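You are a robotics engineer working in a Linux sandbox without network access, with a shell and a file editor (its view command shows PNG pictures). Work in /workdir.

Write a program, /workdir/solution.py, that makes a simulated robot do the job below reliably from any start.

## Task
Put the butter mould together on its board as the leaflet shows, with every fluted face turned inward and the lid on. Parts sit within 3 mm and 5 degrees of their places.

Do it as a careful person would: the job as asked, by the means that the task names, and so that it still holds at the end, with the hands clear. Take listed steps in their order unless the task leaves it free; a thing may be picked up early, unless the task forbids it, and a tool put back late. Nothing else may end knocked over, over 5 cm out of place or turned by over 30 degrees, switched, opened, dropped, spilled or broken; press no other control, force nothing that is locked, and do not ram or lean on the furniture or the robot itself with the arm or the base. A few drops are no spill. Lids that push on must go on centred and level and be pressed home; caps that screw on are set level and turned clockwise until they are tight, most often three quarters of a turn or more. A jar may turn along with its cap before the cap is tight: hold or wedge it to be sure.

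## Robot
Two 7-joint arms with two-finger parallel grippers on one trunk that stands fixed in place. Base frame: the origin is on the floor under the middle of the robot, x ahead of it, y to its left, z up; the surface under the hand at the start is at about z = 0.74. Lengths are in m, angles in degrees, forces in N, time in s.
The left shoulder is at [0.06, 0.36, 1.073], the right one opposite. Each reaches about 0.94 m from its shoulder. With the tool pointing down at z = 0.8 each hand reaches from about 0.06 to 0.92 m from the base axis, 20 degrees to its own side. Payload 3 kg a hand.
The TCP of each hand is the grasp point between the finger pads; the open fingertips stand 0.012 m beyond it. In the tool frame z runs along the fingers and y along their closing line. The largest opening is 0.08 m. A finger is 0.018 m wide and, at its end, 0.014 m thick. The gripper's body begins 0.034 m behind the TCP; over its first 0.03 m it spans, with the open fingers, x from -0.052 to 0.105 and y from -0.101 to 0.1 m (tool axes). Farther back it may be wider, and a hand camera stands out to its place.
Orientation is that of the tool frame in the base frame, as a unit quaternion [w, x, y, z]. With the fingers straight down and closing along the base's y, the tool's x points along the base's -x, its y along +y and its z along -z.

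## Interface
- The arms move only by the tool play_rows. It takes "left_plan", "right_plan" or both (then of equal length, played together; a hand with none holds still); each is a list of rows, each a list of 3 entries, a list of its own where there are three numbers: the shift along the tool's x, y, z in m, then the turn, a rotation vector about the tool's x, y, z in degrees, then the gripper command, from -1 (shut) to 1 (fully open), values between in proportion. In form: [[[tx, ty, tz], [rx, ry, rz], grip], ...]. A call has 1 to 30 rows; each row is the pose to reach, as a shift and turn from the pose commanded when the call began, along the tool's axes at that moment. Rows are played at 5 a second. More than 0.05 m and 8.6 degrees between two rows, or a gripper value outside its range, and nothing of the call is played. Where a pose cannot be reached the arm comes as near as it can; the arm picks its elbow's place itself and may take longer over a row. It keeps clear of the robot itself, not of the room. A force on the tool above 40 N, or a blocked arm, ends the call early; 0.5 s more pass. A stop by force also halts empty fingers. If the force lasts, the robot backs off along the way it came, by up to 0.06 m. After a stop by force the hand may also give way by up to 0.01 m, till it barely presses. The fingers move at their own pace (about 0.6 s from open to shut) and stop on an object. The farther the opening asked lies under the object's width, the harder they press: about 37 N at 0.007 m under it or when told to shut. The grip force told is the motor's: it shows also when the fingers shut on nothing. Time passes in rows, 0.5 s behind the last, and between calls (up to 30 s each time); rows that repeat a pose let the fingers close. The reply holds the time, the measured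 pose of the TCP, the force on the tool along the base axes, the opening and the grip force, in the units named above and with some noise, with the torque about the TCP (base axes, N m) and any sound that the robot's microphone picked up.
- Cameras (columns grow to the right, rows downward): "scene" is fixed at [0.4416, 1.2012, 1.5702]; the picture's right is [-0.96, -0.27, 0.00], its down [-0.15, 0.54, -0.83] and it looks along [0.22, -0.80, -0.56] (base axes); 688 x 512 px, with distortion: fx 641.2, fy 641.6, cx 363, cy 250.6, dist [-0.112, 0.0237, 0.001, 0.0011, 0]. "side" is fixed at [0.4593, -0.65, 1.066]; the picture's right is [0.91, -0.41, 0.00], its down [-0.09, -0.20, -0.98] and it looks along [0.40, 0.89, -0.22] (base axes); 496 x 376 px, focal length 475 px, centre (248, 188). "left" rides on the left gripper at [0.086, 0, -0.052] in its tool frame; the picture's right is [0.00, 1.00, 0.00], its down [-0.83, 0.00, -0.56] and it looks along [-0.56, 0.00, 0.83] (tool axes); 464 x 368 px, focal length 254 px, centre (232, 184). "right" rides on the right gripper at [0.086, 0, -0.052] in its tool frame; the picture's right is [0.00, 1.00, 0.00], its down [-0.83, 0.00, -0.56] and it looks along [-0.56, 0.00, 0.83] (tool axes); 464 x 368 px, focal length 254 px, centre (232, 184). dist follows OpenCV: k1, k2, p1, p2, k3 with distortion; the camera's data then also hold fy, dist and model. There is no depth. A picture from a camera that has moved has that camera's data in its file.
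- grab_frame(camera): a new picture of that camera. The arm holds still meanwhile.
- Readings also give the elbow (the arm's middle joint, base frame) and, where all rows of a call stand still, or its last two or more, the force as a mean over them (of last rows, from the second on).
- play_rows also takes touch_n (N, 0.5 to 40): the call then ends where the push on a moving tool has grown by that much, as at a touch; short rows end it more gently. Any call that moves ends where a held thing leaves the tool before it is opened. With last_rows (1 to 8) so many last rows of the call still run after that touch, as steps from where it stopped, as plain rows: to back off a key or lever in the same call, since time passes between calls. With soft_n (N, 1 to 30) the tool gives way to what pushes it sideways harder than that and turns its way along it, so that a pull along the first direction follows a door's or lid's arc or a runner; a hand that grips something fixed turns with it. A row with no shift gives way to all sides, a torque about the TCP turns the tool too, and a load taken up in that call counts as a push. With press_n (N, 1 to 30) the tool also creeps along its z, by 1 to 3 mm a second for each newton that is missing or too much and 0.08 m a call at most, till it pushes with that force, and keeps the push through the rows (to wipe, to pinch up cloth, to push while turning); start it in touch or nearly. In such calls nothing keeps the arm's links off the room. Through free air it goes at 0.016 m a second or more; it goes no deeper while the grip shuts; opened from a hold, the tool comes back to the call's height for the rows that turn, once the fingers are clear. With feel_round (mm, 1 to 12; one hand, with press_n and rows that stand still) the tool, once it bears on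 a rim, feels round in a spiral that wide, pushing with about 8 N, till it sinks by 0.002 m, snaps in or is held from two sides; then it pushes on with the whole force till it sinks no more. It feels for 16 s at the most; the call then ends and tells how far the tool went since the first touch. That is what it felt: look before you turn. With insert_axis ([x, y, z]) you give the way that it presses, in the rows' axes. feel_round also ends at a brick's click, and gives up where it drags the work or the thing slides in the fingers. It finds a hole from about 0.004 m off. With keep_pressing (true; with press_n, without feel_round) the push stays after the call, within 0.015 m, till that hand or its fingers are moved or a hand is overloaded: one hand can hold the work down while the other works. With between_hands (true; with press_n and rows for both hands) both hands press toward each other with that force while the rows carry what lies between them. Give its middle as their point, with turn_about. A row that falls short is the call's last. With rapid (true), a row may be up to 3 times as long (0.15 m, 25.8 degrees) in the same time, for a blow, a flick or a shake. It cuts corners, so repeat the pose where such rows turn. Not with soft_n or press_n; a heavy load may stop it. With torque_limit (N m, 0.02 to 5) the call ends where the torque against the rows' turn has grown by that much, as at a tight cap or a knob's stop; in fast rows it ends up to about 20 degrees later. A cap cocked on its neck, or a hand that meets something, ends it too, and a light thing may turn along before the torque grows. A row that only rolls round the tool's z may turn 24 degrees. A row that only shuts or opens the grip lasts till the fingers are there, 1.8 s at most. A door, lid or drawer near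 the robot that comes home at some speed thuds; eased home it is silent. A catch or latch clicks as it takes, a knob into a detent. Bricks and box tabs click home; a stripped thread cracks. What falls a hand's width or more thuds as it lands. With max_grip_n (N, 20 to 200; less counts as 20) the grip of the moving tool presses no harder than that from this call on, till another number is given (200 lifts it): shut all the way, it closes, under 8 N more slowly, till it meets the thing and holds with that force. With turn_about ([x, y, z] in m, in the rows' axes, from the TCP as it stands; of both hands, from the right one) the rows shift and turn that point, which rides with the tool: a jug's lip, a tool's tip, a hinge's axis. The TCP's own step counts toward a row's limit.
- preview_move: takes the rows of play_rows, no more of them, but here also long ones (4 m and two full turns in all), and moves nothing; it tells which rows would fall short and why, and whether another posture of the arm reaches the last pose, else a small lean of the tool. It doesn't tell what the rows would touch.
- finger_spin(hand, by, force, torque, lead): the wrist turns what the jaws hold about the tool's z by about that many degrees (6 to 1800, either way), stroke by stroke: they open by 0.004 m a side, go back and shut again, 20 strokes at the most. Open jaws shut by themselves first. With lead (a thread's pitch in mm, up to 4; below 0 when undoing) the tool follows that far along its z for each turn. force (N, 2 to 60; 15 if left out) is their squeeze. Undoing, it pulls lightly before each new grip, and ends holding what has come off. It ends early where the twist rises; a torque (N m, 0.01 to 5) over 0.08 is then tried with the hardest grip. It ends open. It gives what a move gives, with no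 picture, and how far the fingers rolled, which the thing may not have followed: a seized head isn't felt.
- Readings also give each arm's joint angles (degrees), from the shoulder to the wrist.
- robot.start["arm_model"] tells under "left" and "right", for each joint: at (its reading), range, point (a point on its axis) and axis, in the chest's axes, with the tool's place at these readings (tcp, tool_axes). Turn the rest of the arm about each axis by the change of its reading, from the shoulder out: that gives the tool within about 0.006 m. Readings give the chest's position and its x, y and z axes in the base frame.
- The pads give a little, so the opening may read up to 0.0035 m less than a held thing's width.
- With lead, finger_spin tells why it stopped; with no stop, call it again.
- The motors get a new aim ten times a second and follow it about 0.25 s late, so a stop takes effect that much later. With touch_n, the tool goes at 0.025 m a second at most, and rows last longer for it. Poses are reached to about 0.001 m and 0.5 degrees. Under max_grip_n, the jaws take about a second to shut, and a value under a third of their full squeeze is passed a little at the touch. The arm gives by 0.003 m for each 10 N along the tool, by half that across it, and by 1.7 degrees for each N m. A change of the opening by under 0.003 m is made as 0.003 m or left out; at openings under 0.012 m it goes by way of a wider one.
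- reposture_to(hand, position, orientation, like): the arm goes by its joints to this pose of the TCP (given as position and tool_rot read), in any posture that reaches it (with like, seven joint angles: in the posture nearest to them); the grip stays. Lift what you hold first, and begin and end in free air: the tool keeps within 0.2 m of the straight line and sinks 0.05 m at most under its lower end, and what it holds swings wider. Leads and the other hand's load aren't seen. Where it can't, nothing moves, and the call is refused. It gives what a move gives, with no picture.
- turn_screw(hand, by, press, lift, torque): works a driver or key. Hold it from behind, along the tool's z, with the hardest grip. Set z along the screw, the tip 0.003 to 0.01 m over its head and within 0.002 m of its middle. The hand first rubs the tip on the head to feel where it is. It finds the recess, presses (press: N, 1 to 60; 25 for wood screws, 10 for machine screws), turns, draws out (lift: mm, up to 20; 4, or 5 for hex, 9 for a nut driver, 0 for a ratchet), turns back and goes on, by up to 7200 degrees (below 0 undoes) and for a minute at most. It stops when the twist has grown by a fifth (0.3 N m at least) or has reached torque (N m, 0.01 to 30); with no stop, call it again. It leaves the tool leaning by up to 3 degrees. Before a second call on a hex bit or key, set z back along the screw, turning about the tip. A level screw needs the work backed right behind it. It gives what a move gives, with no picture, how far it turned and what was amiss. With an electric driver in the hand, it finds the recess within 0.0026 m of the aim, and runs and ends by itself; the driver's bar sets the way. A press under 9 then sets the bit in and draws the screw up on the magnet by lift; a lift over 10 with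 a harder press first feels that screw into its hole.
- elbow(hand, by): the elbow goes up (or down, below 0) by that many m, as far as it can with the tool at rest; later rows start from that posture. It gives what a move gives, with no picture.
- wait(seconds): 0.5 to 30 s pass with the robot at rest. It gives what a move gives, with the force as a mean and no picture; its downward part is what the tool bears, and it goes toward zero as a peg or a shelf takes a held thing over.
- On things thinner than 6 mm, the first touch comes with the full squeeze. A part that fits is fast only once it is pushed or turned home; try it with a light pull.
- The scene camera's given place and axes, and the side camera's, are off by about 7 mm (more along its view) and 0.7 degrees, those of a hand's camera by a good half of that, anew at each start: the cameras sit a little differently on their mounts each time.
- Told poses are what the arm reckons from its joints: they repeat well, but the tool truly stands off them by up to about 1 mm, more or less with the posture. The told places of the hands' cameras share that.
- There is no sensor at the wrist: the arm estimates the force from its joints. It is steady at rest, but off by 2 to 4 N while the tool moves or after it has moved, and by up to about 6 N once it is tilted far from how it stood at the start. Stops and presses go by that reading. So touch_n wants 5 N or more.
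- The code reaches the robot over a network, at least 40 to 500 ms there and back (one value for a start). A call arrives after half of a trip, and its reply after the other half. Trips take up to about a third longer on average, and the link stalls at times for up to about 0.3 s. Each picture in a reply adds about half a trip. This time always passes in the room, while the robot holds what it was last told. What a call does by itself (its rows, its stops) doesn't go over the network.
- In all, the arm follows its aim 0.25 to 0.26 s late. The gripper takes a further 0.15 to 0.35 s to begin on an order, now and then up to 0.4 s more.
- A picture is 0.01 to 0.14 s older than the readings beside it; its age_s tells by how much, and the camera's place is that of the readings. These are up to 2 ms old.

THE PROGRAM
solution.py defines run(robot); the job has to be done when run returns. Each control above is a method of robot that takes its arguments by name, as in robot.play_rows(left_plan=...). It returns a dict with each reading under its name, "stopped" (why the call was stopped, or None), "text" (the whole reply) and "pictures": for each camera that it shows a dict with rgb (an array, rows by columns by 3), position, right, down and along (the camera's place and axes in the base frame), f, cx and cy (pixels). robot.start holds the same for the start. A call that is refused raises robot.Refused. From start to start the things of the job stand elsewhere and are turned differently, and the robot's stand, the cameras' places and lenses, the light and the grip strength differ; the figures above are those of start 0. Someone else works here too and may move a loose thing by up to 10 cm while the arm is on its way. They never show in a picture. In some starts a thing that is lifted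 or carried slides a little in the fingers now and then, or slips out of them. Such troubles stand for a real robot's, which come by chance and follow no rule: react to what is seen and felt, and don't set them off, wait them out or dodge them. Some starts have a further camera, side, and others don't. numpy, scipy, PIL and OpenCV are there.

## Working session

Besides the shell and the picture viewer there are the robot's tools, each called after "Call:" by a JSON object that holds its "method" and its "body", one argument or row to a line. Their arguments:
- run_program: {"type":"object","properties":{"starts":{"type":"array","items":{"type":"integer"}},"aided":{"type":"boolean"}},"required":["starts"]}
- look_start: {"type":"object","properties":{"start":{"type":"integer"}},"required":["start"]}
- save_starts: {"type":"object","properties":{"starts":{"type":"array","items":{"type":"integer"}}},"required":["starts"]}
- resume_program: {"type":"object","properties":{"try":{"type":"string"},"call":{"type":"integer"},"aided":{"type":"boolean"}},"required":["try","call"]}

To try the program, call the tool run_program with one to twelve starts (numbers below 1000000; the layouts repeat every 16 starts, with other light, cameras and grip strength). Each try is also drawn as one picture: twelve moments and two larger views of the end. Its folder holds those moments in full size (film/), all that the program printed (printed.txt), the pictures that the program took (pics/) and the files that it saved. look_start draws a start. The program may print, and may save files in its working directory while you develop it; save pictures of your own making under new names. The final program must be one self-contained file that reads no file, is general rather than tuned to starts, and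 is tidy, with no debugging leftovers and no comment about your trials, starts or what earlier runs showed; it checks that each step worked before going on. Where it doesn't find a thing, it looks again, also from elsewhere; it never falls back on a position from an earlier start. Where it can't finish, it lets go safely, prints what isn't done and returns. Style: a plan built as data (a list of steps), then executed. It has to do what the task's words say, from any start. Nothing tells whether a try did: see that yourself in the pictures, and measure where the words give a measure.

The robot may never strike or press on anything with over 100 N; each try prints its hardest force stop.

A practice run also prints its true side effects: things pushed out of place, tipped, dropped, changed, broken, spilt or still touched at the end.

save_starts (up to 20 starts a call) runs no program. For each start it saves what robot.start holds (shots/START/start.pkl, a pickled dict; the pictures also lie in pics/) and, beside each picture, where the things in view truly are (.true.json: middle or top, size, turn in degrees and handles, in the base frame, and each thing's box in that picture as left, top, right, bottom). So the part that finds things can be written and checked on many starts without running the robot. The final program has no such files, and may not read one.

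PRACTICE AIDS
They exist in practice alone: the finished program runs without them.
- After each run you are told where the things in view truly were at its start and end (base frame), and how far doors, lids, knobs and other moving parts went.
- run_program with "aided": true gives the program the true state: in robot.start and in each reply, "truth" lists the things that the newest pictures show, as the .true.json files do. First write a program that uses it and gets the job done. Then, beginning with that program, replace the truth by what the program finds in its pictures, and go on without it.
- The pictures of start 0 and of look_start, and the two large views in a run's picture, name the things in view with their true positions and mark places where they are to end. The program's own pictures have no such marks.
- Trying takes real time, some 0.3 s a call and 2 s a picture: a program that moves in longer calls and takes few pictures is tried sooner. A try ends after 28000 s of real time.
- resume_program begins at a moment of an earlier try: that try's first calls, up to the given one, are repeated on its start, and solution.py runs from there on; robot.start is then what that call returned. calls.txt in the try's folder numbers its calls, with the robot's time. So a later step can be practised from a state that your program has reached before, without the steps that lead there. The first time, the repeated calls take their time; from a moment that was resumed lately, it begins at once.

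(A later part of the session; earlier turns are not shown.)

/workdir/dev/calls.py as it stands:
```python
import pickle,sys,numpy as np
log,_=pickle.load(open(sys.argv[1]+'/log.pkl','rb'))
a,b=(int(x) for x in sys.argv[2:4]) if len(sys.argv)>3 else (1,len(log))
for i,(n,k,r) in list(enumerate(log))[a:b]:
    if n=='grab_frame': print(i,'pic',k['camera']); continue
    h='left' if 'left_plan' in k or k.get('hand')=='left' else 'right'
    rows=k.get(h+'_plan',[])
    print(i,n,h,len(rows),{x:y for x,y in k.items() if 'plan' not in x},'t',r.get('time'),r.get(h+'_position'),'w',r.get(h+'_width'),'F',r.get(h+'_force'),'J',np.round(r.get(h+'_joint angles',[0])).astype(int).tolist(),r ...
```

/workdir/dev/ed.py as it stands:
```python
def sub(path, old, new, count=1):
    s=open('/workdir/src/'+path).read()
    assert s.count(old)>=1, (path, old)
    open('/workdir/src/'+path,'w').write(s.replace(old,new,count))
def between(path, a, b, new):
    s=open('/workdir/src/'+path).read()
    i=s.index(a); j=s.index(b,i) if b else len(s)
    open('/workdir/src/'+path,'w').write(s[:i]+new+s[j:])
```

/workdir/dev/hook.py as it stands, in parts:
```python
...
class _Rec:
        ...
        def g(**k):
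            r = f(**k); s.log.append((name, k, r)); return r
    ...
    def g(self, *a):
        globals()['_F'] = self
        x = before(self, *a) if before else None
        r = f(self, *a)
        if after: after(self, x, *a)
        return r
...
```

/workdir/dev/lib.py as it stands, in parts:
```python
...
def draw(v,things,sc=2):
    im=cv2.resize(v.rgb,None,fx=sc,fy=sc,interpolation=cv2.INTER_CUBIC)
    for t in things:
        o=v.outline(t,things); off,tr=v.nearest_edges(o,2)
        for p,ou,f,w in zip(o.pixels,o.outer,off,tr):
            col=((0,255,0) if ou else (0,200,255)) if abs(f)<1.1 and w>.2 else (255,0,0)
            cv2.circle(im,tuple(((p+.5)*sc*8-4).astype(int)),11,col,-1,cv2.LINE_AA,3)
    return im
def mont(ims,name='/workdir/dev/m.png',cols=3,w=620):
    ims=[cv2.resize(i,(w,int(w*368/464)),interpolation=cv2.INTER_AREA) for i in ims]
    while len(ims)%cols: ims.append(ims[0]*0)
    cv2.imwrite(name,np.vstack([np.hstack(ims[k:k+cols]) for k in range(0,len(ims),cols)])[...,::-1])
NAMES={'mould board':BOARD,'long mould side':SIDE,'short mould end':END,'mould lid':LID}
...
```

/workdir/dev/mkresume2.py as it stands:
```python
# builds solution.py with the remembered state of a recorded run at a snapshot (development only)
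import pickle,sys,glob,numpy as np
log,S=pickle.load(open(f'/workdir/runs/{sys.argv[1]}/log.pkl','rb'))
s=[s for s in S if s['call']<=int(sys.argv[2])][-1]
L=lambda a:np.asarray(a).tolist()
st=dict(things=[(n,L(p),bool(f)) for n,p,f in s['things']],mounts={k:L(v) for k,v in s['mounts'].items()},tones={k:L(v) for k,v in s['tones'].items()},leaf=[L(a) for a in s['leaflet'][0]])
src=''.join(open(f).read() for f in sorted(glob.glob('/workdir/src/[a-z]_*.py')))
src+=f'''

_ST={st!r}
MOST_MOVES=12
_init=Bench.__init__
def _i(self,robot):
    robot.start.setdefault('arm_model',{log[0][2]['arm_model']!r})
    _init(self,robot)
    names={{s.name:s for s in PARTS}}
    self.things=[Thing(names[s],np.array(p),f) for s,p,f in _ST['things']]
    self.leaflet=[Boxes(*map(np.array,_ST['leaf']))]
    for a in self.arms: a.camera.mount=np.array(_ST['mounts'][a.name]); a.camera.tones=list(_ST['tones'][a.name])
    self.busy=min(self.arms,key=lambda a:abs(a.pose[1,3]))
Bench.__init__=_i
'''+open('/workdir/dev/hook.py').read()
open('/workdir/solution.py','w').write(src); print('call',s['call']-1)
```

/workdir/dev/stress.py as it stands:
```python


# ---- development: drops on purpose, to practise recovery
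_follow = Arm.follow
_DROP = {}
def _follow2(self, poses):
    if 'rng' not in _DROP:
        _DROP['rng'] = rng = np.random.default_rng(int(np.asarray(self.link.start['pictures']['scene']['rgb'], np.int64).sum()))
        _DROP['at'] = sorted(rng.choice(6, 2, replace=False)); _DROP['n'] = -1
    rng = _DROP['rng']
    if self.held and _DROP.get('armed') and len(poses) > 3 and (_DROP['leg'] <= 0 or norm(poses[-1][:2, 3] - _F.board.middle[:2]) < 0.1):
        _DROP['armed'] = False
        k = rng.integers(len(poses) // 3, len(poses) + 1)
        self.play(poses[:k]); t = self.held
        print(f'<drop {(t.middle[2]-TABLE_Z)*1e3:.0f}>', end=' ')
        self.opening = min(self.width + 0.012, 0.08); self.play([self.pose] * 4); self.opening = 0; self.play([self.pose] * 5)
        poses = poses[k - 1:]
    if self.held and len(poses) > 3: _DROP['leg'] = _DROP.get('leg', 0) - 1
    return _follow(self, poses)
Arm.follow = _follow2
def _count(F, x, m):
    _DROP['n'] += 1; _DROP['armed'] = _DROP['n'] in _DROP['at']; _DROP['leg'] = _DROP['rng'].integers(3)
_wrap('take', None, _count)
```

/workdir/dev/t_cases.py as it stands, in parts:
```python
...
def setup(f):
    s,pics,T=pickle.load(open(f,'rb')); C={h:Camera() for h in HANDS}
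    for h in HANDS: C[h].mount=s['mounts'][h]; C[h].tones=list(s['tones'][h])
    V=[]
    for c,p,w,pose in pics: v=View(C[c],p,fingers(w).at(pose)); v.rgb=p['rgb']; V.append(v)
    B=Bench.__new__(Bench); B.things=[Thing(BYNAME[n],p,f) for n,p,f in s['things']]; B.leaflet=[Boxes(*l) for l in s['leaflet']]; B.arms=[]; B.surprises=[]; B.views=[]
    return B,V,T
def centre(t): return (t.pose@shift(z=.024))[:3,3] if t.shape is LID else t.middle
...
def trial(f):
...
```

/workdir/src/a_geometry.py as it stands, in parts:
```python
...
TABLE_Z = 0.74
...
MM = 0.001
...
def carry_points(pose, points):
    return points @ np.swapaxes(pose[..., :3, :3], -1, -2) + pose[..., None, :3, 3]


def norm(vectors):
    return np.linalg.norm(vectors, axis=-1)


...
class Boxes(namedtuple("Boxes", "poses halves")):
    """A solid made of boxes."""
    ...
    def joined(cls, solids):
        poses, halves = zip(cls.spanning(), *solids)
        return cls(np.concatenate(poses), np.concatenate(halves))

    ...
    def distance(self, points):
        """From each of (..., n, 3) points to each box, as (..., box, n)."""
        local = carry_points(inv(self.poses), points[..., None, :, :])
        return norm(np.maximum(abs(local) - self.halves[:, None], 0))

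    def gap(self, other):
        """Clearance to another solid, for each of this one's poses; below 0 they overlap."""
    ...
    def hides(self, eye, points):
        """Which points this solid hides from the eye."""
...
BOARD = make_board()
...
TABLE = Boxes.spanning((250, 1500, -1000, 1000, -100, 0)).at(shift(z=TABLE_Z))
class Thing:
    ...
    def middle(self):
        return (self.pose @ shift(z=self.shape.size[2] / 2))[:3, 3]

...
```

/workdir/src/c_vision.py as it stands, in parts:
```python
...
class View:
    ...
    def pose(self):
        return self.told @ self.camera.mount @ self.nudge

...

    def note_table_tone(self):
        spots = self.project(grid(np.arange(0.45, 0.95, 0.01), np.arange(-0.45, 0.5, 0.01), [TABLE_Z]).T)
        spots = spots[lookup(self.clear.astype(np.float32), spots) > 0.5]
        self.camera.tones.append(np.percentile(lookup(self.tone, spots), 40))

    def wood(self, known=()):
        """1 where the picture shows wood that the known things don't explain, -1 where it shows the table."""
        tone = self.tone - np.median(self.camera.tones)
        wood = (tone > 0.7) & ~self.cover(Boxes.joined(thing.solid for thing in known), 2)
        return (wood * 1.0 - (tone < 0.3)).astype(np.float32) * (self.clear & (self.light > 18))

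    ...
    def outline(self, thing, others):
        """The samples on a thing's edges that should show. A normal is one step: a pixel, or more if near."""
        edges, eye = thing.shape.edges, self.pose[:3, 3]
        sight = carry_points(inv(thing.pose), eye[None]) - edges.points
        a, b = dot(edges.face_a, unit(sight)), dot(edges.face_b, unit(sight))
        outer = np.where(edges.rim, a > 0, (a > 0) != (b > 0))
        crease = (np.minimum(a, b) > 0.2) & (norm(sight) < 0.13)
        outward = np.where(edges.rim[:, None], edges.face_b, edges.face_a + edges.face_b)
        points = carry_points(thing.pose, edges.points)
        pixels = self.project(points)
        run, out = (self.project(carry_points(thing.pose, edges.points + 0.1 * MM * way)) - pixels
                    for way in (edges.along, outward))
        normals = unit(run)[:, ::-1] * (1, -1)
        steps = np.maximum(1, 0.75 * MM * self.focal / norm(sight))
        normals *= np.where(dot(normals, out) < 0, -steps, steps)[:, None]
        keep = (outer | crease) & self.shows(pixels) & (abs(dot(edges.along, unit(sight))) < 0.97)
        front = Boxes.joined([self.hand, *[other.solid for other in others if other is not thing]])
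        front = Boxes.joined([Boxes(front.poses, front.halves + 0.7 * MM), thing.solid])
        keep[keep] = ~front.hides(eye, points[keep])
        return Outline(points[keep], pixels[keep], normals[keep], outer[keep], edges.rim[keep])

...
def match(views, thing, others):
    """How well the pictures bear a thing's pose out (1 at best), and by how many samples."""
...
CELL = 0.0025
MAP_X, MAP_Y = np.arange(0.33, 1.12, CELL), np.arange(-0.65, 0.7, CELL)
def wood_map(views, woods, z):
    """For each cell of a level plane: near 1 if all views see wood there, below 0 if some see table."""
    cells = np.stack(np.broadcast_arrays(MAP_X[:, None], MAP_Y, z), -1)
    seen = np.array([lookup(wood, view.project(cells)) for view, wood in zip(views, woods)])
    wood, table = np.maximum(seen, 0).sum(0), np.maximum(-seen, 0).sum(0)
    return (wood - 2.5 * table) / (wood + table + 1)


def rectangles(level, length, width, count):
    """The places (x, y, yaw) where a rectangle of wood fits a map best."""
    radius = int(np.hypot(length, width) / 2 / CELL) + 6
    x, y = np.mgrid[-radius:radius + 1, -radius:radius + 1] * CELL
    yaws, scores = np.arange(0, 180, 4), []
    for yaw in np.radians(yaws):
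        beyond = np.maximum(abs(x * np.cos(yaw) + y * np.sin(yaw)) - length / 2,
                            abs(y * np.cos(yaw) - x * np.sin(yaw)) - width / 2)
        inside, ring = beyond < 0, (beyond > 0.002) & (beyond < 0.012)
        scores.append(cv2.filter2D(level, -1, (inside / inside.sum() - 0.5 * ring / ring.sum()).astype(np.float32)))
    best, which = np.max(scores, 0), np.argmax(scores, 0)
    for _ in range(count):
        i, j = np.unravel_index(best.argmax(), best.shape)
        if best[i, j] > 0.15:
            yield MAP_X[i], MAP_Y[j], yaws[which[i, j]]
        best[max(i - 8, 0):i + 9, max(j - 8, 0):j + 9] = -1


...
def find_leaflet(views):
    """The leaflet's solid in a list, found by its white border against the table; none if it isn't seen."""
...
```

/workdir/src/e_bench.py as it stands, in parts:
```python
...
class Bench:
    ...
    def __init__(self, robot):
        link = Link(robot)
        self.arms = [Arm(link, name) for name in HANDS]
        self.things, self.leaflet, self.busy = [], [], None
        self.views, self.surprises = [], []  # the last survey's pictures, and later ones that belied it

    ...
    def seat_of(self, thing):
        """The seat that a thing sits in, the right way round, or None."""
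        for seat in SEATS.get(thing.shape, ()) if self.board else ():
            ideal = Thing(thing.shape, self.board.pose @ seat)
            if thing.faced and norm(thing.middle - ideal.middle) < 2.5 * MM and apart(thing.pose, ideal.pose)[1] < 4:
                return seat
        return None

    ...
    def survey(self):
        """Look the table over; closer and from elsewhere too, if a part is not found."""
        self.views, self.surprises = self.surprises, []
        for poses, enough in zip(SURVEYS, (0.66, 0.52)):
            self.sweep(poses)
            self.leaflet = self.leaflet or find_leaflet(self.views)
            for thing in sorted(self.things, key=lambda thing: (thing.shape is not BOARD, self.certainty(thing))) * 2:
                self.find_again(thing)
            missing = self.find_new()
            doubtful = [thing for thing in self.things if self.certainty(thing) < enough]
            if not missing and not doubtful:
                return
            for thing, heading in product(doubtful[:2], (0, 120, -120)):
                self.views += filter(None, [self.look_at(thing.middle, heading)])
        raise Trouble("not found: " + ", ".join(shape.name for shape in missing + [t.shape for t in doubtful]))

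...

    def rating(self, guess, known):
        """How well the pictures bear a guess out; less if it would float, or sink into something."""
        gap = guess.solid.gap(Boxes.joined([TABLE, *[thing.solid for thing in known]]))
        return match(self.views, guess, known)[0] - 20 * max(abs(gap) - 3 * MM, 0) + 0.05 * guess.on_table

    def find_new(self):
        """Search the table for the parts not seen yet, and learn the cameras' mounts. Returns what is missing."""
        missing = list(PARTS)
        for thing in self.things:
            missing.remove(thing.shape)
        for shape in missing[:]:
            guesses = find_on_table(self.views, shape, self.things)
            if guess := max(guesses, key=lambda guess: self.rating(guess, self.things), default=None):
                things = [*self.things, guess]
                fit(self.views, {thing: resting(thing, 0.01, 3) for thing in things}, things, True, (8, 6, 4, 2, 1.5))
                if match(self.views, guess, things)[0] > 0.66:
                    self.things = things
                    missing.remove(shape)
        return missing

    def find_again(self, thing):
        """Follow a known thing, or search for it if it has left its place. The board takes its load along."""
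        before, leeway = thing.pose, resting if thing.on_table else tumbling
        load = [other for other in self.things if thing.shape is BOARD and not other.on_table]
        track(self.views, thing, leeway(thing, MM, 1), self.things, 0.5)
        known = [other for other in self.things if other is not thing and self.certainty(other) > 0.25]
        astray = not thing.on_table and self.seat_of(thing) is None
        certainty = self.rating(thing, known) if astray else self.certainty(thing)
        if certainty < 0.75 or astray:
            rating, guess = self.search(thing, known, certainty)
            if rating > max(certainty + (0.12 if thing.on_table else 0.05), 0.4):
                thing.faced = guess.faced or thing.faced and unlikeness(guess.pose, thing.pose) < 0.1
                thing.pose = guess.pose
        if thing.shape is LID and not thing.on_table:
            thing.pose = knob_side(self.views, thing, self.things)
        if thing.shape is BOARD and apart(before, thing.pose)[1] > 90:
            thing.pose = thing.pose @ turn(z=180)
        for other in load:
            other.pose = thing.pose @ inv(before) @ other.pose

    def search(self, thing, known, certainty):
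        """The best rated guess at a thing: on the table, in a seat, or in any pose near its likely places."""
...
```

View /workdir/dev/m.png

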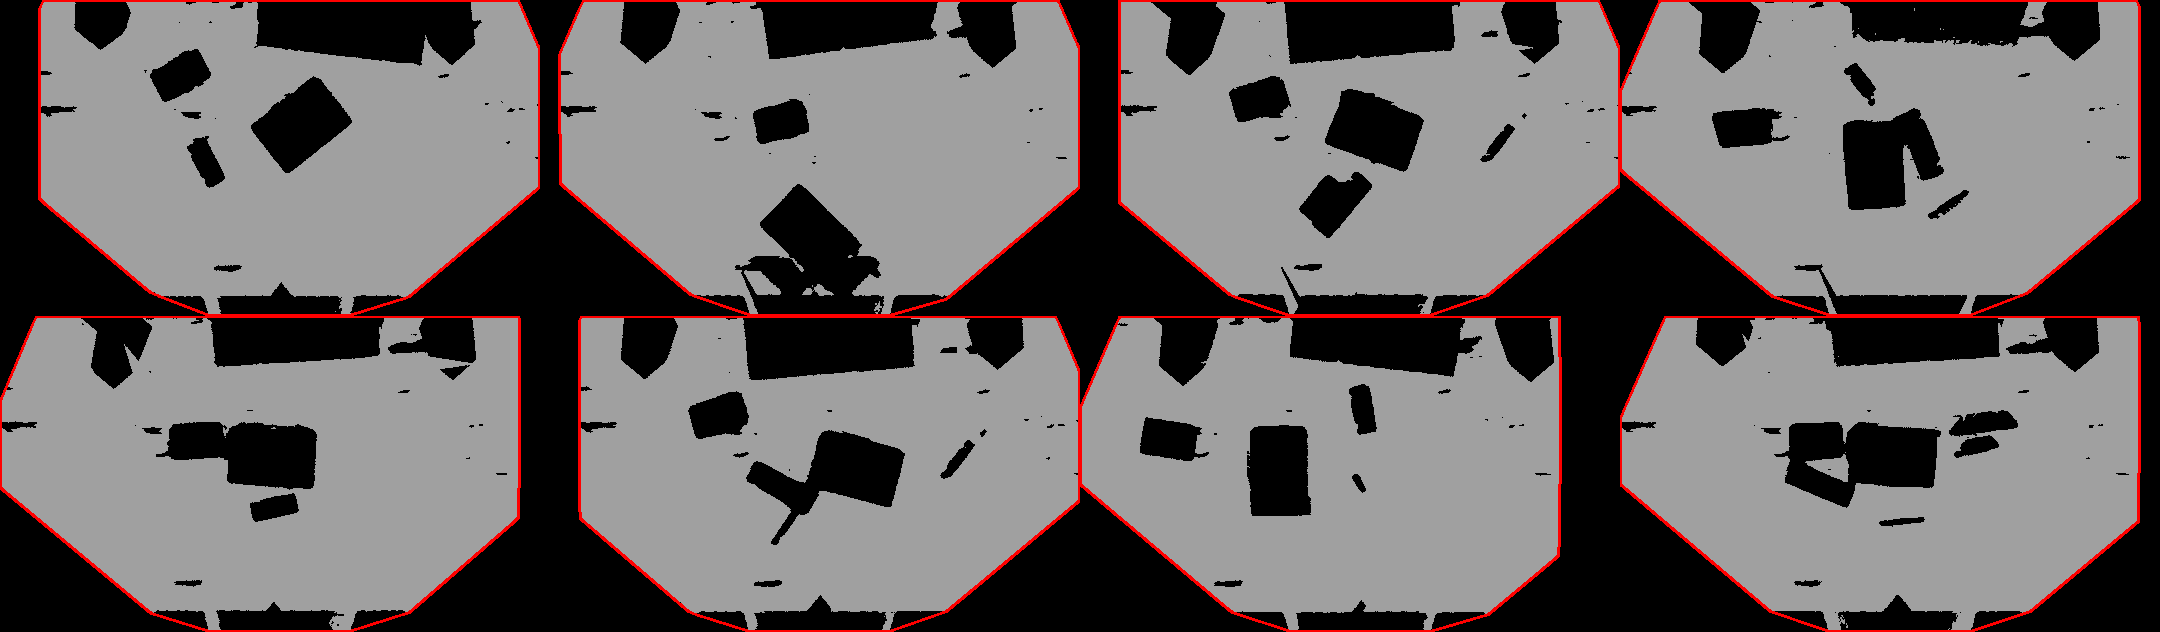

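```bash
cd /workdir; cat > /tmp/e.py <<'E'
exec(open('/workdir/dev/ed.py').read())
sub('c_vision.py','''def rectangles(level''','''def find_table_top(views):
    """The outline of the table top, as far as it is seen, as a polygon of (x, y) places."""
    bare = wood_map(views, [view.wood() for view in views], TABLE_Z) < -0.5
    patches, _ = cv2.findContours(bare.astype(np.uint8), cv2.RETR_EXTERNAL, cv2.CHAIN_APPROX_SIMPLE)
    j, i = cv2.convexHull(max(patches, key=cv2.contourArea))[:, 0].T
    return np.stack([MAP_X[i], MAP_Y[j]], 1).astype(np.float32)


def rectangles(level''')
sub('e_bench.py','''        self.things, self.leaflet, self.busy = [], [], None
''','''        self.things, self.leaflet, self.table_top, self.busy = [], [], None, None
''')
sub('e_bench.py','''            self.leaflet = self.leaflet or find_leaflet(self.views)
''','''            self.table_top, self.leaflet = find_table_top(self.views), self.leaflet or find_leaflet(self.views)
''')
between('e_bench.py','    def rating(self','    def find_new(self','''    def rating(self, guess, known):
        """How well the pictures bear a guess out; less if it would float or sink in, and 0 where it can't be."""
        solid = Boxes.joined([TABLE, *[thing.solid for thing in known]])
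        off_table = cv2.pointPolygonTest(self.table_top, guess.middle[:2].tolist(), False) < 0
        if off_table or not solid.distance(guess.middle[None]).all():
            return 0
        misfit = max(abs(guess.solid.gap(solid)) - 3 * MM, 0)
        return match(self.views, guess, known)[0] - 20 * misfit + 0.05 * guess.on_table

''')
between('e_bench.py','        astray = not thing.on_table','                thing.faced = guess','''        in_place = thing.shape is BOARD or self.seat_of(thing) is not None
        certainty = self.certainty(thing) if in_place else self.rating(thing, known)
        if certainty < 0.75 or not (in_place or thing.on_table):
            rating, guess = self.search(thing, known, certainty)
            if rating > max(certainty + (0.12 if thing.shape is BOARD else 0.06), 0.4):
''')
E
python3 /tmp/e.py; (OMP_NUM_THREADS=1 python3 dev/t_cases.py 0 2 start88 start94 start93 start73 > /tmp/c0.txt 2>&1 &); OMP_NUM_THREADS=1 timeout 570 python3 dev/t_cases.py 1 2 start88 start94 start93 start73 > /tmp/c1.txt 2>&1; sleep 5; cat /tmp/c0.txt /tmp/c1.txt
```

```text
022_start73_69 sure BAD 1 ['long  577>577 c0.82']
026_start88_193 unsure BAD 2 ['long  1>0 c0.66', 'short 1>351 c0.47']
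026_start88_90 unsure BAD 2 ['board 1>0 c0.57', 'short 52>351 c0.46']
026_start94_153 sure BAD 2 ['board 1>1 c0.57', 'long  744>695 c0.73']
{('sure', 'ok'): 5, ('sure', 'BAD'): 2, ('unsure', 'BAD'): 2} 490
026_start88_146 unsure BAD 2 ['long  72>1 c0.64', 'short 218>351 c0.45']
026_start88_241 unsure BAD 2 ['board 0>0 c0.49', 'long  681>645 c0.76', 'short 218>351 c0.46']
026_start93_134 sure BAD 2 ['board 1>1 c0.54', 'long  555>533 c0.76']
026_start94_198 sure BAD 1 ['long  744>5 c0.77']
{('sure', 'ok'): 5, ('unsure', 'BAD'): 2, ('sure', 'BAD'): 2} 503
```

```bash
cd /workdir; cat > dev/x.py <<'E'
exec(open('/workdir/dev/t_cases.py').read().split("if __name__")[0])
ims=[]
for f in ('022_start73_69','026_start94_153','026_start88_241','026_start93_134'):
  for n in (6,99):
    B,V,T=setup(f'/tmp/cases/{f}.pkl'); V=V[:n]
    w=wood_map(V,[v.wood() for v in V],TABLE_Z)
    bare=(w<-.5).astype(np.uint8)
    o=max(cv2.findContours(bare,cv2.RETR_EXTERNAL,cv2.CHAIN_APPROX_SIMPLE)[0],key=cv2.contourArea)
    im=np.dstack([bare*160]*3); im[w>.3]=(160,100,0); cv2.polylines(im,[cv2.convexHull(o)],True,(255,0,0),2)
    for t in B.things: cv2.circle(im,(int((t.middle[1]+.65)/CELL),int((t.middle[0]-.33)/CELL)),4,(0,255,0),-1)
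    ims.append(im[::-1,::-1])
cv2.imwrite('/workdir/dev/m.png',np.vstack([np.hstack(ims[k::2]) for k in (0,1)])[...,::-1])
E
OMP_NUM_THREADS=1 python3 dev/x.py
```

```text
(no output)
```

View /workdir/dev/m.png

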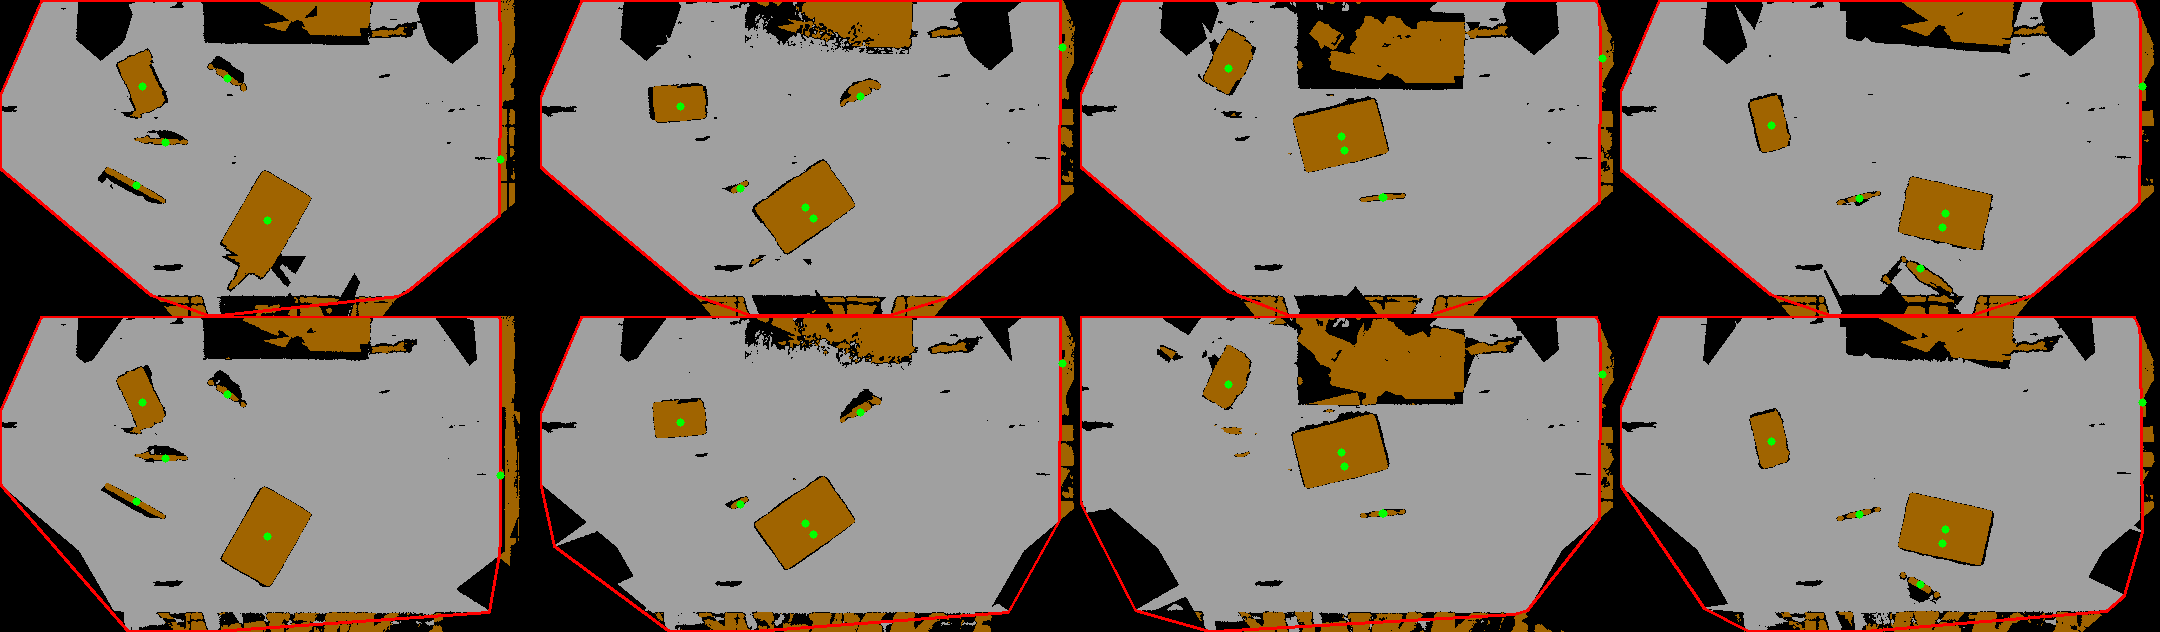

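```bash
cd /workdir; cat > /tmp/e.py <<'E'
exec(open('/workdir/dev/ed.py').read())
sub('c_vision.py','''    patches, _ = cv2.findContours(bare.astype(np.uint8), cv2.RETR_EXTERNAL, cv2.CHAIN_APPROX_SIMPLE)
''','''    bare = cv2.morphologyEx(bare.astype(np.uint8), cv2.MORPH_OPEN, np.ones((15, 15)))
    patches, _ = cv2.findContours(bare, cv2.RETR_EXTERNAL, cv2.CHAIN_APPROX_SIMPLE)
''')
sub('e_bench.py','guess.middle[:2].tolist(), False) < 0','guess.middle[:2].tolist(), True) < 0.025')
E
python3 /tmp/e.py; cat > dev/x.py <<'E'
exec(open('/workdir/dev/t_cases.py').read().split("if __name__")[0])
_fa=find_anywhere
def find_anywhere(views,shape,known,near,**k):
    t0=time.time(); g=list(_fa(views,shape,known,near,**k))
    tr=[x['centre'] for x in T if NAMES[x['name']] is shape]
    print(len(views),shape.name,'known',len(known),'near',near,f'{time.time()-t0:.0f}s',[(round(float(B.rating(x,known)),2),int(min(norm(centre(x)-c) for c in tr)*1e3)) for x in g[::2]],flush=True)
    return g
_setup=setup
def setup(f):
    global B,T
    B,V,T=_setup(f); print([(x['name'][:7],x['centre'],x['yaw'],x.get('tilt')) for x in T]); return B,V,T
r=trial(f'/tmp/cases/{sys.argv[1]}.pkl'); print(r[3:],[round(float(B.certainty(t)),2) for t in B.things])
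mont([draw(v,B.things) for v in r[1][:6]],cols=3,w=600)
E
cp dev/x.py dev/t_case.py; (OMP_NUM_THREADS=1 python3 dev/t_case.py 026_start94_153 > /tmp/c0.txt 2>&1 &); OMP_NUM_THREADS=1 python3 dev/t_case.py 026_start88_90; cat /tmp/c0.txt
```

```text
[('mould b', [0.779, 0.047, 0.75], -76.0, 0), ('long mo', [0.744, 0.039, 0.781], 104.0, 0), ('long mo', [0.814, 0.056, 0.781], -76.0, 0), ('short m', [0.626, -0.058, 0.764], -85.0, 0), ('short m', [0.765, 0.105, 0.803], 14.0, 31), ('mould l', [0.951, 0.328, 0.764], 153.0, 0)]
6 short end known 5 near [0.768 0.112 0.855] 5s [(-0.16, 239), (-0.54, 257), (0.24, 237), (-0.55, 269), (-0.1, 257), (-0.19, 251), (-0.18, 228), (-0.36, 264)]
6 short end known 5 near [0.779 0.047 0.75 ] 5s [(0.22, 278), (0.18, 273), (-0.01, 246), (0.18, 229), (0.21, 254), (0.19, 235), (0.11, 252), (0.13, 240)]
6 short end known 5 near [ 0.917 -0.206  0.746] 4s [(-0.32, 207), (-0.27, 206), (-0.29, 206), (-0.24, 212), (-0.12, 205), (0.25, 337), (-0.32, 212), (0.21, 323)]
6 long side known 5 near [0.814 0.056 0.782] 5s [(0.19, 219), (0.28, 139), (0.24, 140), (0.2, 141), (0.37, 143), (0.25, 140), (0.27, 141), (0.04, 134)]
6 long side known 5 near [0.744 0.039 0.782] 5s [(-0.42, 188), (-0.52, 185), (-0.07, 219), (-0.16, 145), (-0.42, 175), (-0.12, 176), (-0.17, 181), (-0.19, 172)]
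6 short end known 5 near [ 0.917 -0.206  0.746] 4s [(-0.27, 206), (-0.32, 197), (-0.38, 215), (0.26, 337), (0.19, 335), (-0.3, 210), (-0.18, 330), (0.2, 322)]
6 short end known 5 near [0.779 0.047 0.75 ] 4s [(0.21, 278), (0.12, 273), (0.06, 230), (0.03, 250), (0.13, 231), (0.14, 255), (0.16, 245), (-0.31, 217)]
6 short end known 5 near [ 0.917 -0.206  0.746] 4s [(-0.31, 209), (-0.28, 205), (-0.32, 206), (0.26, 337), (-0.21, 211), (0.11, 212), (-0.2, 329), (0.06, 337)]
6 long side known 5 near [0.814 0.056 0.782] 5s [(0.19, 137), (0.26, 140), (0.23, 138), (0.23, 142), (0.19, 131), (0.07, 131), (0.24, 136), (0.29, 133)]
6 long side known 5 near [0.744 0.039 0.783] 4s [(-0.36, 212), (-0.4, 218), (-0.54, 206), (-0.24, 210), (-0.43, 195), (-0.41, 186), (-0.16, 151), (-0.24, 158)]
15 short end known 5 near [ 0.917 -0.206  0.746] 7s [(-0.39, 179), (0.08, 207), (0.02, 209), (-0.5, 187), (-0.1, 207), (-0.06, 198), (0.04, 211), (0.11, 210)]
15 short end known 5 near [0.779 0.047 0.75 ] 7s [(0.22, 251), (0.08, 252), (0.03, 246), (-0.01, 241), (-0.03, 248), (-0.17, 248), (0.19, 254), (0.23, 240)]
15 short end known 5 near [ 0.899 -0.182  0.764] 7s [(0.17, 208), (0.11, 215), (0.16, 202), (0.08, 211), (-0.02, 206), (-0.15, 208), (0.04, 206), (0.16, 200)]
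15 long side known 5 near [0.744 0.039 0.781] 8s [(-0.44, 203), (-0.29, 201), (-0.72, 196), (-0.19, 146), (-0.16, 147), (-0.11, 146), (-0.54, 182), (-0.23, 145)]
15 long side known 5 near [0.814 0.056 0.781] 8s [(0.31, 141), (0.31, 142), (0.31, 143), (0.32, 144), (-0.17, 132), (0.26, 140), (0.16, 196), (0.26, 139)]
15 short end known 5 near [ 0.917 -0.206  0.746] 7s [(-0.56, 192), (-0.41, 185), (-0.23, 197), (-0.08, 205), (0.13, 210), (-0.4, 188), (0.12, 208), (0.27, 209)]
15 short end known 5 near [0.779 0.047 0.75 ] 7s [(0.1, 252), (0.25, 252), (-0.0, 237), (-0.26, 253), (0.08, 247), (-0.07, 249), (0.08, 252), (-0.02, 249)]
15 short end known 5 near [ 0.899 -0.182  0.764] 7s [(0.09, 208), (-0.03, 201), (0.24, 214), (0.08, 199), (-0.37, 199), (0.07, 200), (0.04, 202), (-0.02, 203)]
15 long side known 5 near [0.744 0.039 0.781] 7s [(-0.44, 204), (-0.33, 203), (-0.41, 188), (-0.31, 181), (0.1, 190), (-0.14, 151), (-0.42, 163), (-0.27, 173)]
15 long side known 5 near [0.814 0.056 0.781] 8s [(0.3, 141), (0.31, 143), (0.29, 140), (-0.0, 135), (0.32, 142), (0.21, 216), (-0.27, 128), (0.18, 204)]
(array([ 1.143,  0.943,  0.915,  1.241,  0.801, 52.44 ]), array([  0.4  ,   1.104,   0.499,   0.443,   0.799, 350.889]), 'unsure', 2, 178.54828643798828) [0.57, 0.95, 0.66, 0.69, 0.96, 0.46]
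[('mould b', [0.603, 0.036, 0.75], -55.0, 0), ('long mo', [0.574, 0.015, 0.781], 125.0, 0), ('long mo', [0.624, 0.034, 0.766], -55.0, 90), ('short m', [0.88, -0.101, 0.764], -63.0, 0), ('short m', [0.652, 0.2, 0.796], 120.0, 90), ('mould l', [0.855, 0.348, 0.764], 95.0, 0)]
6 long side known 5 near [ 1.002 -0.607  0.767] 5s [(0.0, 691), (0.0, 708), (0.0, 695), (0.0, 704), (0.0, 716), (0.0, 711), (0.0, 706), (0.0, 705)]
6 long side known 5 near [0.602 0.036 0.75 ] 5s [(0.76, 5), (0.77, 5)]
(array([  0.621,   1.521, 744.174,   0.852,   2.   ,   1.106]), array([0.63 , 1.513, 5.571, 1.149, 0.909, 1.159]), 'sure', 1, 19.145549297332764) [0.77, 0.95, 0.76, 0.92, 0.96, 0.96]
```

```bash
cd /workdir; cat > /tmp/e.py <<'E'
exec(open('/workdir/dev/ed.py').read())
sub('c_vision.py','''    def note_table_tone(self):
''','''    def disregard(self, solid):
        """Stop searching the pixels that look toward a solid."""
        slants = (np.indices(self.size).T - self.centre) / self.focal
        far = carry_points(self.pose, 2 * np.insert(slants.reshape(-1, 2), 2, 1, axis=1))
        self.clear &= ~solid.hides(self.pose[:3, 3], far).reshape(self.clear.shape)

    def note_table_tone(self):
''')
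sub('e_bench.py','''self.leaflet or find_leaflet(self.views)
''','''self.leaflet or find_leaflet(self.views)
            for view, leaflet in product(self.views, self.leaflet):
                view.disregard(leaflet)
''')
E
python3 /tmp/e.py; sed -i 's/^mont(\[draw(v,B.things) for v/mont([draw(v,B.things)\/\/(2-cv2.resize(v.clear.astype(np.uint8),None,fx=2,fy=2))[...,None] for v/' dev/t_case.py; (OMP_NUM_THREADS=1 python3 dev/t_cases.py 0 1 start93 start73 > /tmp/c0.txt 2>&1 &); OMP_NUM_THREADS=1 python3 dev/t_case.py 026_start88_90 | cut -c1-220; cat /tmp/c0.txt
```

```text
[('mould b', [0.779, 0.047, 0.75], -76.0, 0), ('long mo', [0.744, 0.039, 0.781], 104.0, 0), ('long mo', [0.814, 0.056, 0.781], -76.0, 0), ('short m', [0.626, -0.058, 0.764], -85.0, 0), ('short m', [0.765, 0.105, 0.803], 
6 short end known 5 near [0.768 0.112 0.855] 4s [(0.84, 1), (0.84, 1), (0.9, 0), (0.85, 1), (0.11, 40), (0.06, 35), (0.29, 41), (0.09, 56)]
(array([ 1.143,  0.943,  0.915,  1.241,  0.801, 52.44 ]), array([0.397, 1.102, 0.561, 0.403, 0.799, 0.599]), 'sure', 2, 30.163217306137085) [0.63, 0.96, 0.81, 0.82, 0.96, 0.88]
```

View /workdir/dev/m.png

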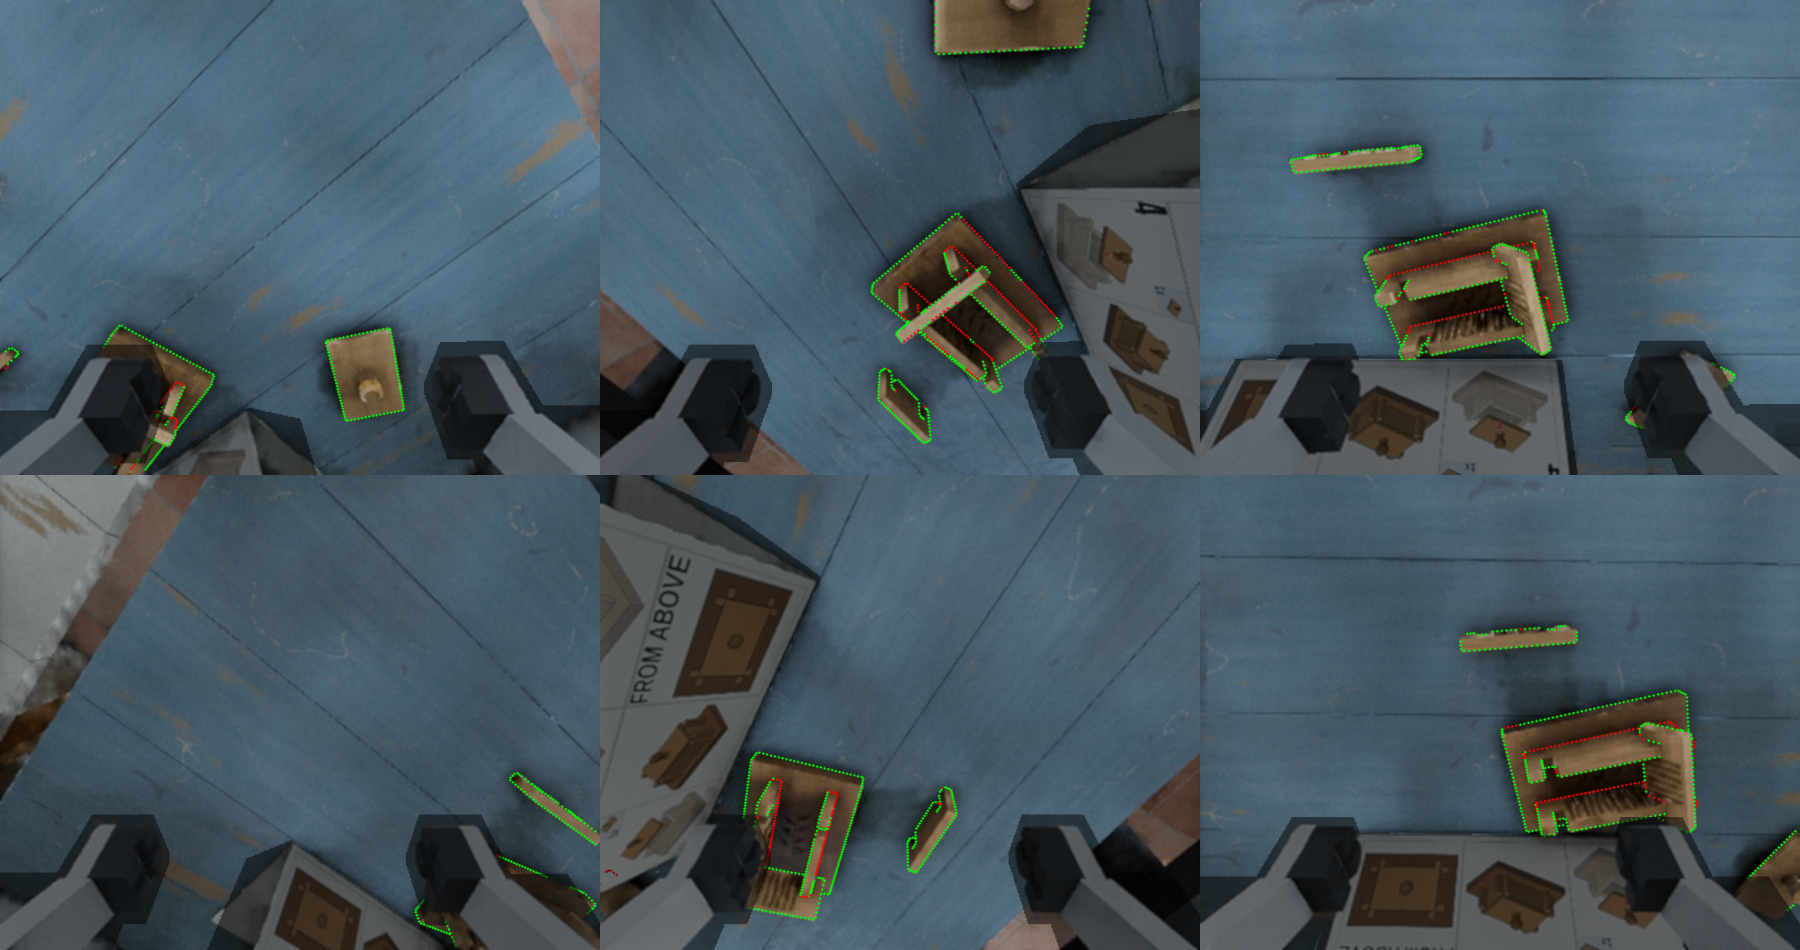

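```bash
cd /workdir; cat /tmp/c0.txt; cat > /tmp/e.py <<'E'
exec(open('/workdir/dev/ed.py').read())
sub('c_vision.py','''        keep[keep] = ~front.hides(eye, points[keep])
''','''        telling = carry_points(thing.pose, edges.points + MM * outward * edges.rim[:, None])
        keep[keep] = ~front.hides(eye, telling[keep])
''')
E
python3 /tmp/e.py; OMP_NUM_THREADS=1 python3 dev/mkcases.py runs/026_start9[04]; (OMP_NUM_THREADS=1 python3 dev/t_cases.py 0 2 > /tmp/c0.txt 2>&1 &); (OMP_NUM_THREADS=1 python3 dev/t_cases.py 1 2 > /tmp/c1.txt 2>&1 &); sleep 540; cat /tmp/c0.txt /tmp/c1.txt
```

```text
022_start73_185 sure BAD 1 ['short 2>4 c0.82']
```

```bash
sleep 200; cat /tmp/c0.txt /tmp/c1.txt
```

```text
022_start73_185 sure BAD 1 ['short 2>4 c0.82']
026_start94_153 sure BAD 1 ['long  744>6 c0.76']
{('sure', 'ok'): 55, ('sure', 'BAD'): 1} 729
```

```bash
sleep 45; cat /tmp/c0.txt; cd /workdir; cat src/[a-z]_*.py dev/hook.py dev/stress.py > solution.py; python3 dev/mkresume2.py 026_start94 92; sed -i 's/^MOST_MOVES=12/MOST_MOVES=16/' solution.py
```

```text
022_start73_185 sure BAD 1 ['short 2>4 c0.82']
026_start94_198 sure BAD 1 ['long  744>6 c0.77']
{('sure', 'ok'): 54, ('sure', 'BAD'): 2} 788
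call 91
```

Call:
{"method": "resume_program", "body": {
  "try": "026_start94",
  "call": 91,
  "aided": true
}}

```text
start 94: the program ran to its end; ended at 1038 s after 293 calls; force stops 0; side effects: none; picture: runs/027_start94/film.png
truly, at the start (base frame, m): mould board middle [0.603, 0.038, 0.75], turned -55.0 degrees; long mould side middle [0.734, 0.293, 0.767], turned -61.0 degrees; long mould side middle [0.699, -0.214, 0.767], turned 75.0 degrees; short mould end middle [0.88, -0.101, 0.764], turned -63.0 degrees; short mould end middle [0.829, 0.203, 0.764], turned 119.0 degrees; mould lid middle [0.855, 0.348, 0.764], turned 95.0 degrees
truly, at the end (base frame, m): mould board middle [0.603, 0.035, 0.75], turned -55.0 degrees; long mould side middle [0.574, 0.014, 0.781], turned 125.0 degrees; long mould side middle [0.633, 0.056, 0.781], turned -55.0 degrees; short mould end middle [0.568, 0.085, 0.784], turned 35.0 degrees; short mould end middle [0.638, -0.015, 0.784], turned -145.0 degrees; mould lid middle [0.603, 0.036, 0.822], turned 125.0 degrees; seal middle [0.71, -0.88, 0.747], turned -90.0 degrees
[18]R:short/flat~21@27/42 >table [32]DRAG:long/flat@27 [59]DRAG:long/flat~39@21 [84]L:long/flat/25 >table [103]R:long/end/4 [123]L:short/end/6 Looking again: the short end slipped out of the left hand.
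[150]R:short/flat~12@17/29 >table Looking again: the short end slipped out of the right hand.
[179]R:short/flat~11@17/34 >table Looking again: the short end slipped out of the right hand.
[212]R:short/up/7 [232]L:short/flat/28 >table (slid 6mm 0deg) [249]L:short/end/7 [271]L:lid/up/1 
RESULT OK [1. 0.]
```

```bash
cd /workdir; python3 dev/mkresume2.py 026_start88 90; sed -i 's/^MOST_MOVES=12/MOST_MOVES=16/' solution.py
```

```text
call 89
```

Call:
{"method": "resume_program", "body": {
  "try": "026_start88",
  "call": 89,
  "aided": true
}}

```text
start 88: the program ran to its end; ended at 526 s after 103 calls; force stops 0; side effects: none; picture: runs/028_start88/film.png
truly, at the start (base frame, m): mould board middle [0.781, 0.048, 0.75], turned -76.0 degrees; long mould side middle [0.673, 0.33, 0.767], turned -74.0 degrees; long mould side middle [0.765, -0.219, 0.767], turned 110.0 degrees; short mould end middle [0.626, -0.058, 0.764], turned -85.0 degrees; short mould end middle [0.829, 0.228, 0.764], turned 11.0 degrees; mould lid middle [0.951, 0.328, 0.764], turned 153.0 degrees
truly, at the end (base frame, m): mould board middle [0.779, 0.048, 0.75], turned -76.0 degrees; long mould side middle [0.745, 0.04, 0.781], turned 104.0 degrees; long mould side middle [0.815, 0.057, 0.781], turned -76.0 degrees; short mould end middle [0.794, -0.01, 0.784], turned -166.0 degrees; short mould end middle [0.765, 0.107, 0.784], turned 14.0 degrees; mould lid middle [0.78, 0.048, 0.822], turned 104.0 degrees; seal middle [0.71, -0.88, 0.747], turned -90.0 degrees
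[19]L:short/up~31@63/0 [34]R:short/up/1 [58]L:lid/up/9 Looking again: the lid is not where it was.
[81]L:lid/up/4 
RESULT OK [1.2 0. ]
```

```bash
cd /workdir; python3 dev/calls.py runs/027_start94 123 134 | cut -c1-100,120-230;  python3 dev/calls.py runs/027_start94 152 163 | cut -c1-100,120-230; python3 dev/calls.py runs/027_start94 181 194 | cut -c1-100,120-230
```

```text
123 play_rows right 22 {} t 605.5 [0.6217, -0.5809, 1.0477] w 0.0795 F [1.9, 1.9, 1.0] J [20, 15, -4]  
124 play_rows right 2 {} t 606.6 [0.6205, -0.5798, 1.05] w 0.0795 F [0.9, 0.6, 0.2] J [21, 14, -45, 
125 play_rows left 22 {} t 612.0 [0.5539, 0.3287, 0.8866] w 0.0422 F [1.1, 1.0, 0.3] J [-14, 21, 8,  
126 play_rows left 11 {} t 614.9 [0.5358, 0.262, 0.8432] w 0.0422 F [0.9, 1.9, 0.1] J [-14, 28, 13,  
127 pic left
128 play_rows left 19 {'touch_n': 10} t 619.5 [0.5077, 0.2145, 0.7989] w 0.0422 F [1.9, 1.9, 0.2] J 43, 59, -150]  
129 pic left
130 play_rows left 4 {} t 621.7 [0.5078, 0.2147, 0.799] w 0.0116 F [1.9, 1.8, 0.3] J [-11, 31, 16, 1
131 play_rows left 2 {} t 622.8 [0.5078, 0.2144, 0.8138] w 0.0116 F [1.4, 1.6, -0.6] J [-12, 29, 16,  
132 play_rows left 14 {} t 626.0 [0.5337, 0.1618, 0.828] w 0.0 F [1.0, 0.3, -0.5] J [3, 30, 8, 118, d in row 13 (left hand): the held thing left the tool; the commanded pose is now the measured one 
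133 play_rows left 4 {} t 627.8 [0.5336, 0.1615, 0.828] w 0.0119 F [0.7, -0.1, -0.3] J [3, 30, 8, 11
152 pic right
153 play_rows right 18 {'touch_n': 10} t 693.5 [0.4905, 0.1474, 0.7634] w 0.0795 F [1.4, 2.2, 3.7] J-47, 59, -47]  
154 pic right
155 play_rows right 4 {} t 695.7 [0.4904, 0.1476, 0.7637] w 0.0472 F [1.4, 2.1, 3.6] J [78, 57, -20, 
156 play_rows right 2 {} t 696.8 [0.4903, 0.1479, 0.7787] w 0.0472 F [-0.8, 0.6, 0.5] J [78, 55, -20  
157 play_rows right 22 {} t 698.4 [0.4907, 0.1486, 0.838] w 0.0 F [-0.1, 0.7, 0.4] J [79, 48, -21, 9opped in row 5 (right hand): the held thing left the tool; the commanded pose is now the measured one 
158 play_rows right 4 {} t 700.3 [0.4905, 0.1489, 0.8383] w 0.0119 F [0.1, 1.8, 0.8] J [79, 48, -21, 
159 play_rows right 5 {} t 701.9 [0.4441, 0.181, 0.8788] w 0.0119 F [2.2, 0.2, 0.7] J [82, 44, -19, 
160 play_rows right 22 {} t 707.1 [0.6541, -0.3141, 1.0118] w 0.0799 F [0.2, -0.5, 0.4] J [44, 17, -1]  
161 play_rows right 7 {} t 709.1 [0.6999, -0.4188, 1.04] w 0.0799 F [0.9, 1.5, -0.8] J [29, 30, -40,
162 pic right
181 play_rows right 20 {} t 776.5 [0.4092, 0.1464, 0.8012] w 0.0799 F [1.7, 0.4, 3.2] J [34, 45, 36,]  
182 pic right
183 play_rows right 18 {'touch_n': 10} t 781.0 [0.4677, 0.137, 0.7636] w 0.0799 F [-0.6, 0.2, 3.9] J-106, 70, -37]  
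184 pic right
185 play_rows right 4 {} t 783.0 [0.4677, 0.1371, 0.7639] w 0.0472 F [-0.8, 0.3, 3.8] J [32, 52, 32,]  
186 play_rows right 2 {} t 784.0 [0.4672, 0.1369, 0.7791] w 0.0472 F [-0.6, 1.4, 0.5] J [31, 49, 33,]  
187 play_rows right 7 {} t 786.1 [0.465, 0.1352, 0.8396] w 0.0472 F [0.9, 0.1, -1.0] J [27, 41, 37,   
188 pic right
189 play_rows right 17 {} t 790.7 [0.4442, 0.1122, 0.8403] w 0.0472 F [1.2, 0.3, 1.6] J [13, 38, 45, 
190 pic right
191 play_rows right 14 {} t 793.6 [0.4831, 0.1608, 0.8403] w 0.0076 F [0.6, -2.0, 1.3] J [-3, 55, 50stopped in row 9 (right hand): the held thing left the tool; the commanded pose is now the measured one 
192 play_rows right 4 {} t 795.4 [0.4832, 0.1609, 0.8403] w 0.0201 F [1.6, -1.0, 1.0] J [-3, 55, 50,
193 play_rows right 5 {} t 797.1 [0.4719, 0.1261, 0.8996] w 0.0201 F [0.3, 1.1, 0.8] J [-13, 46, 58,
```

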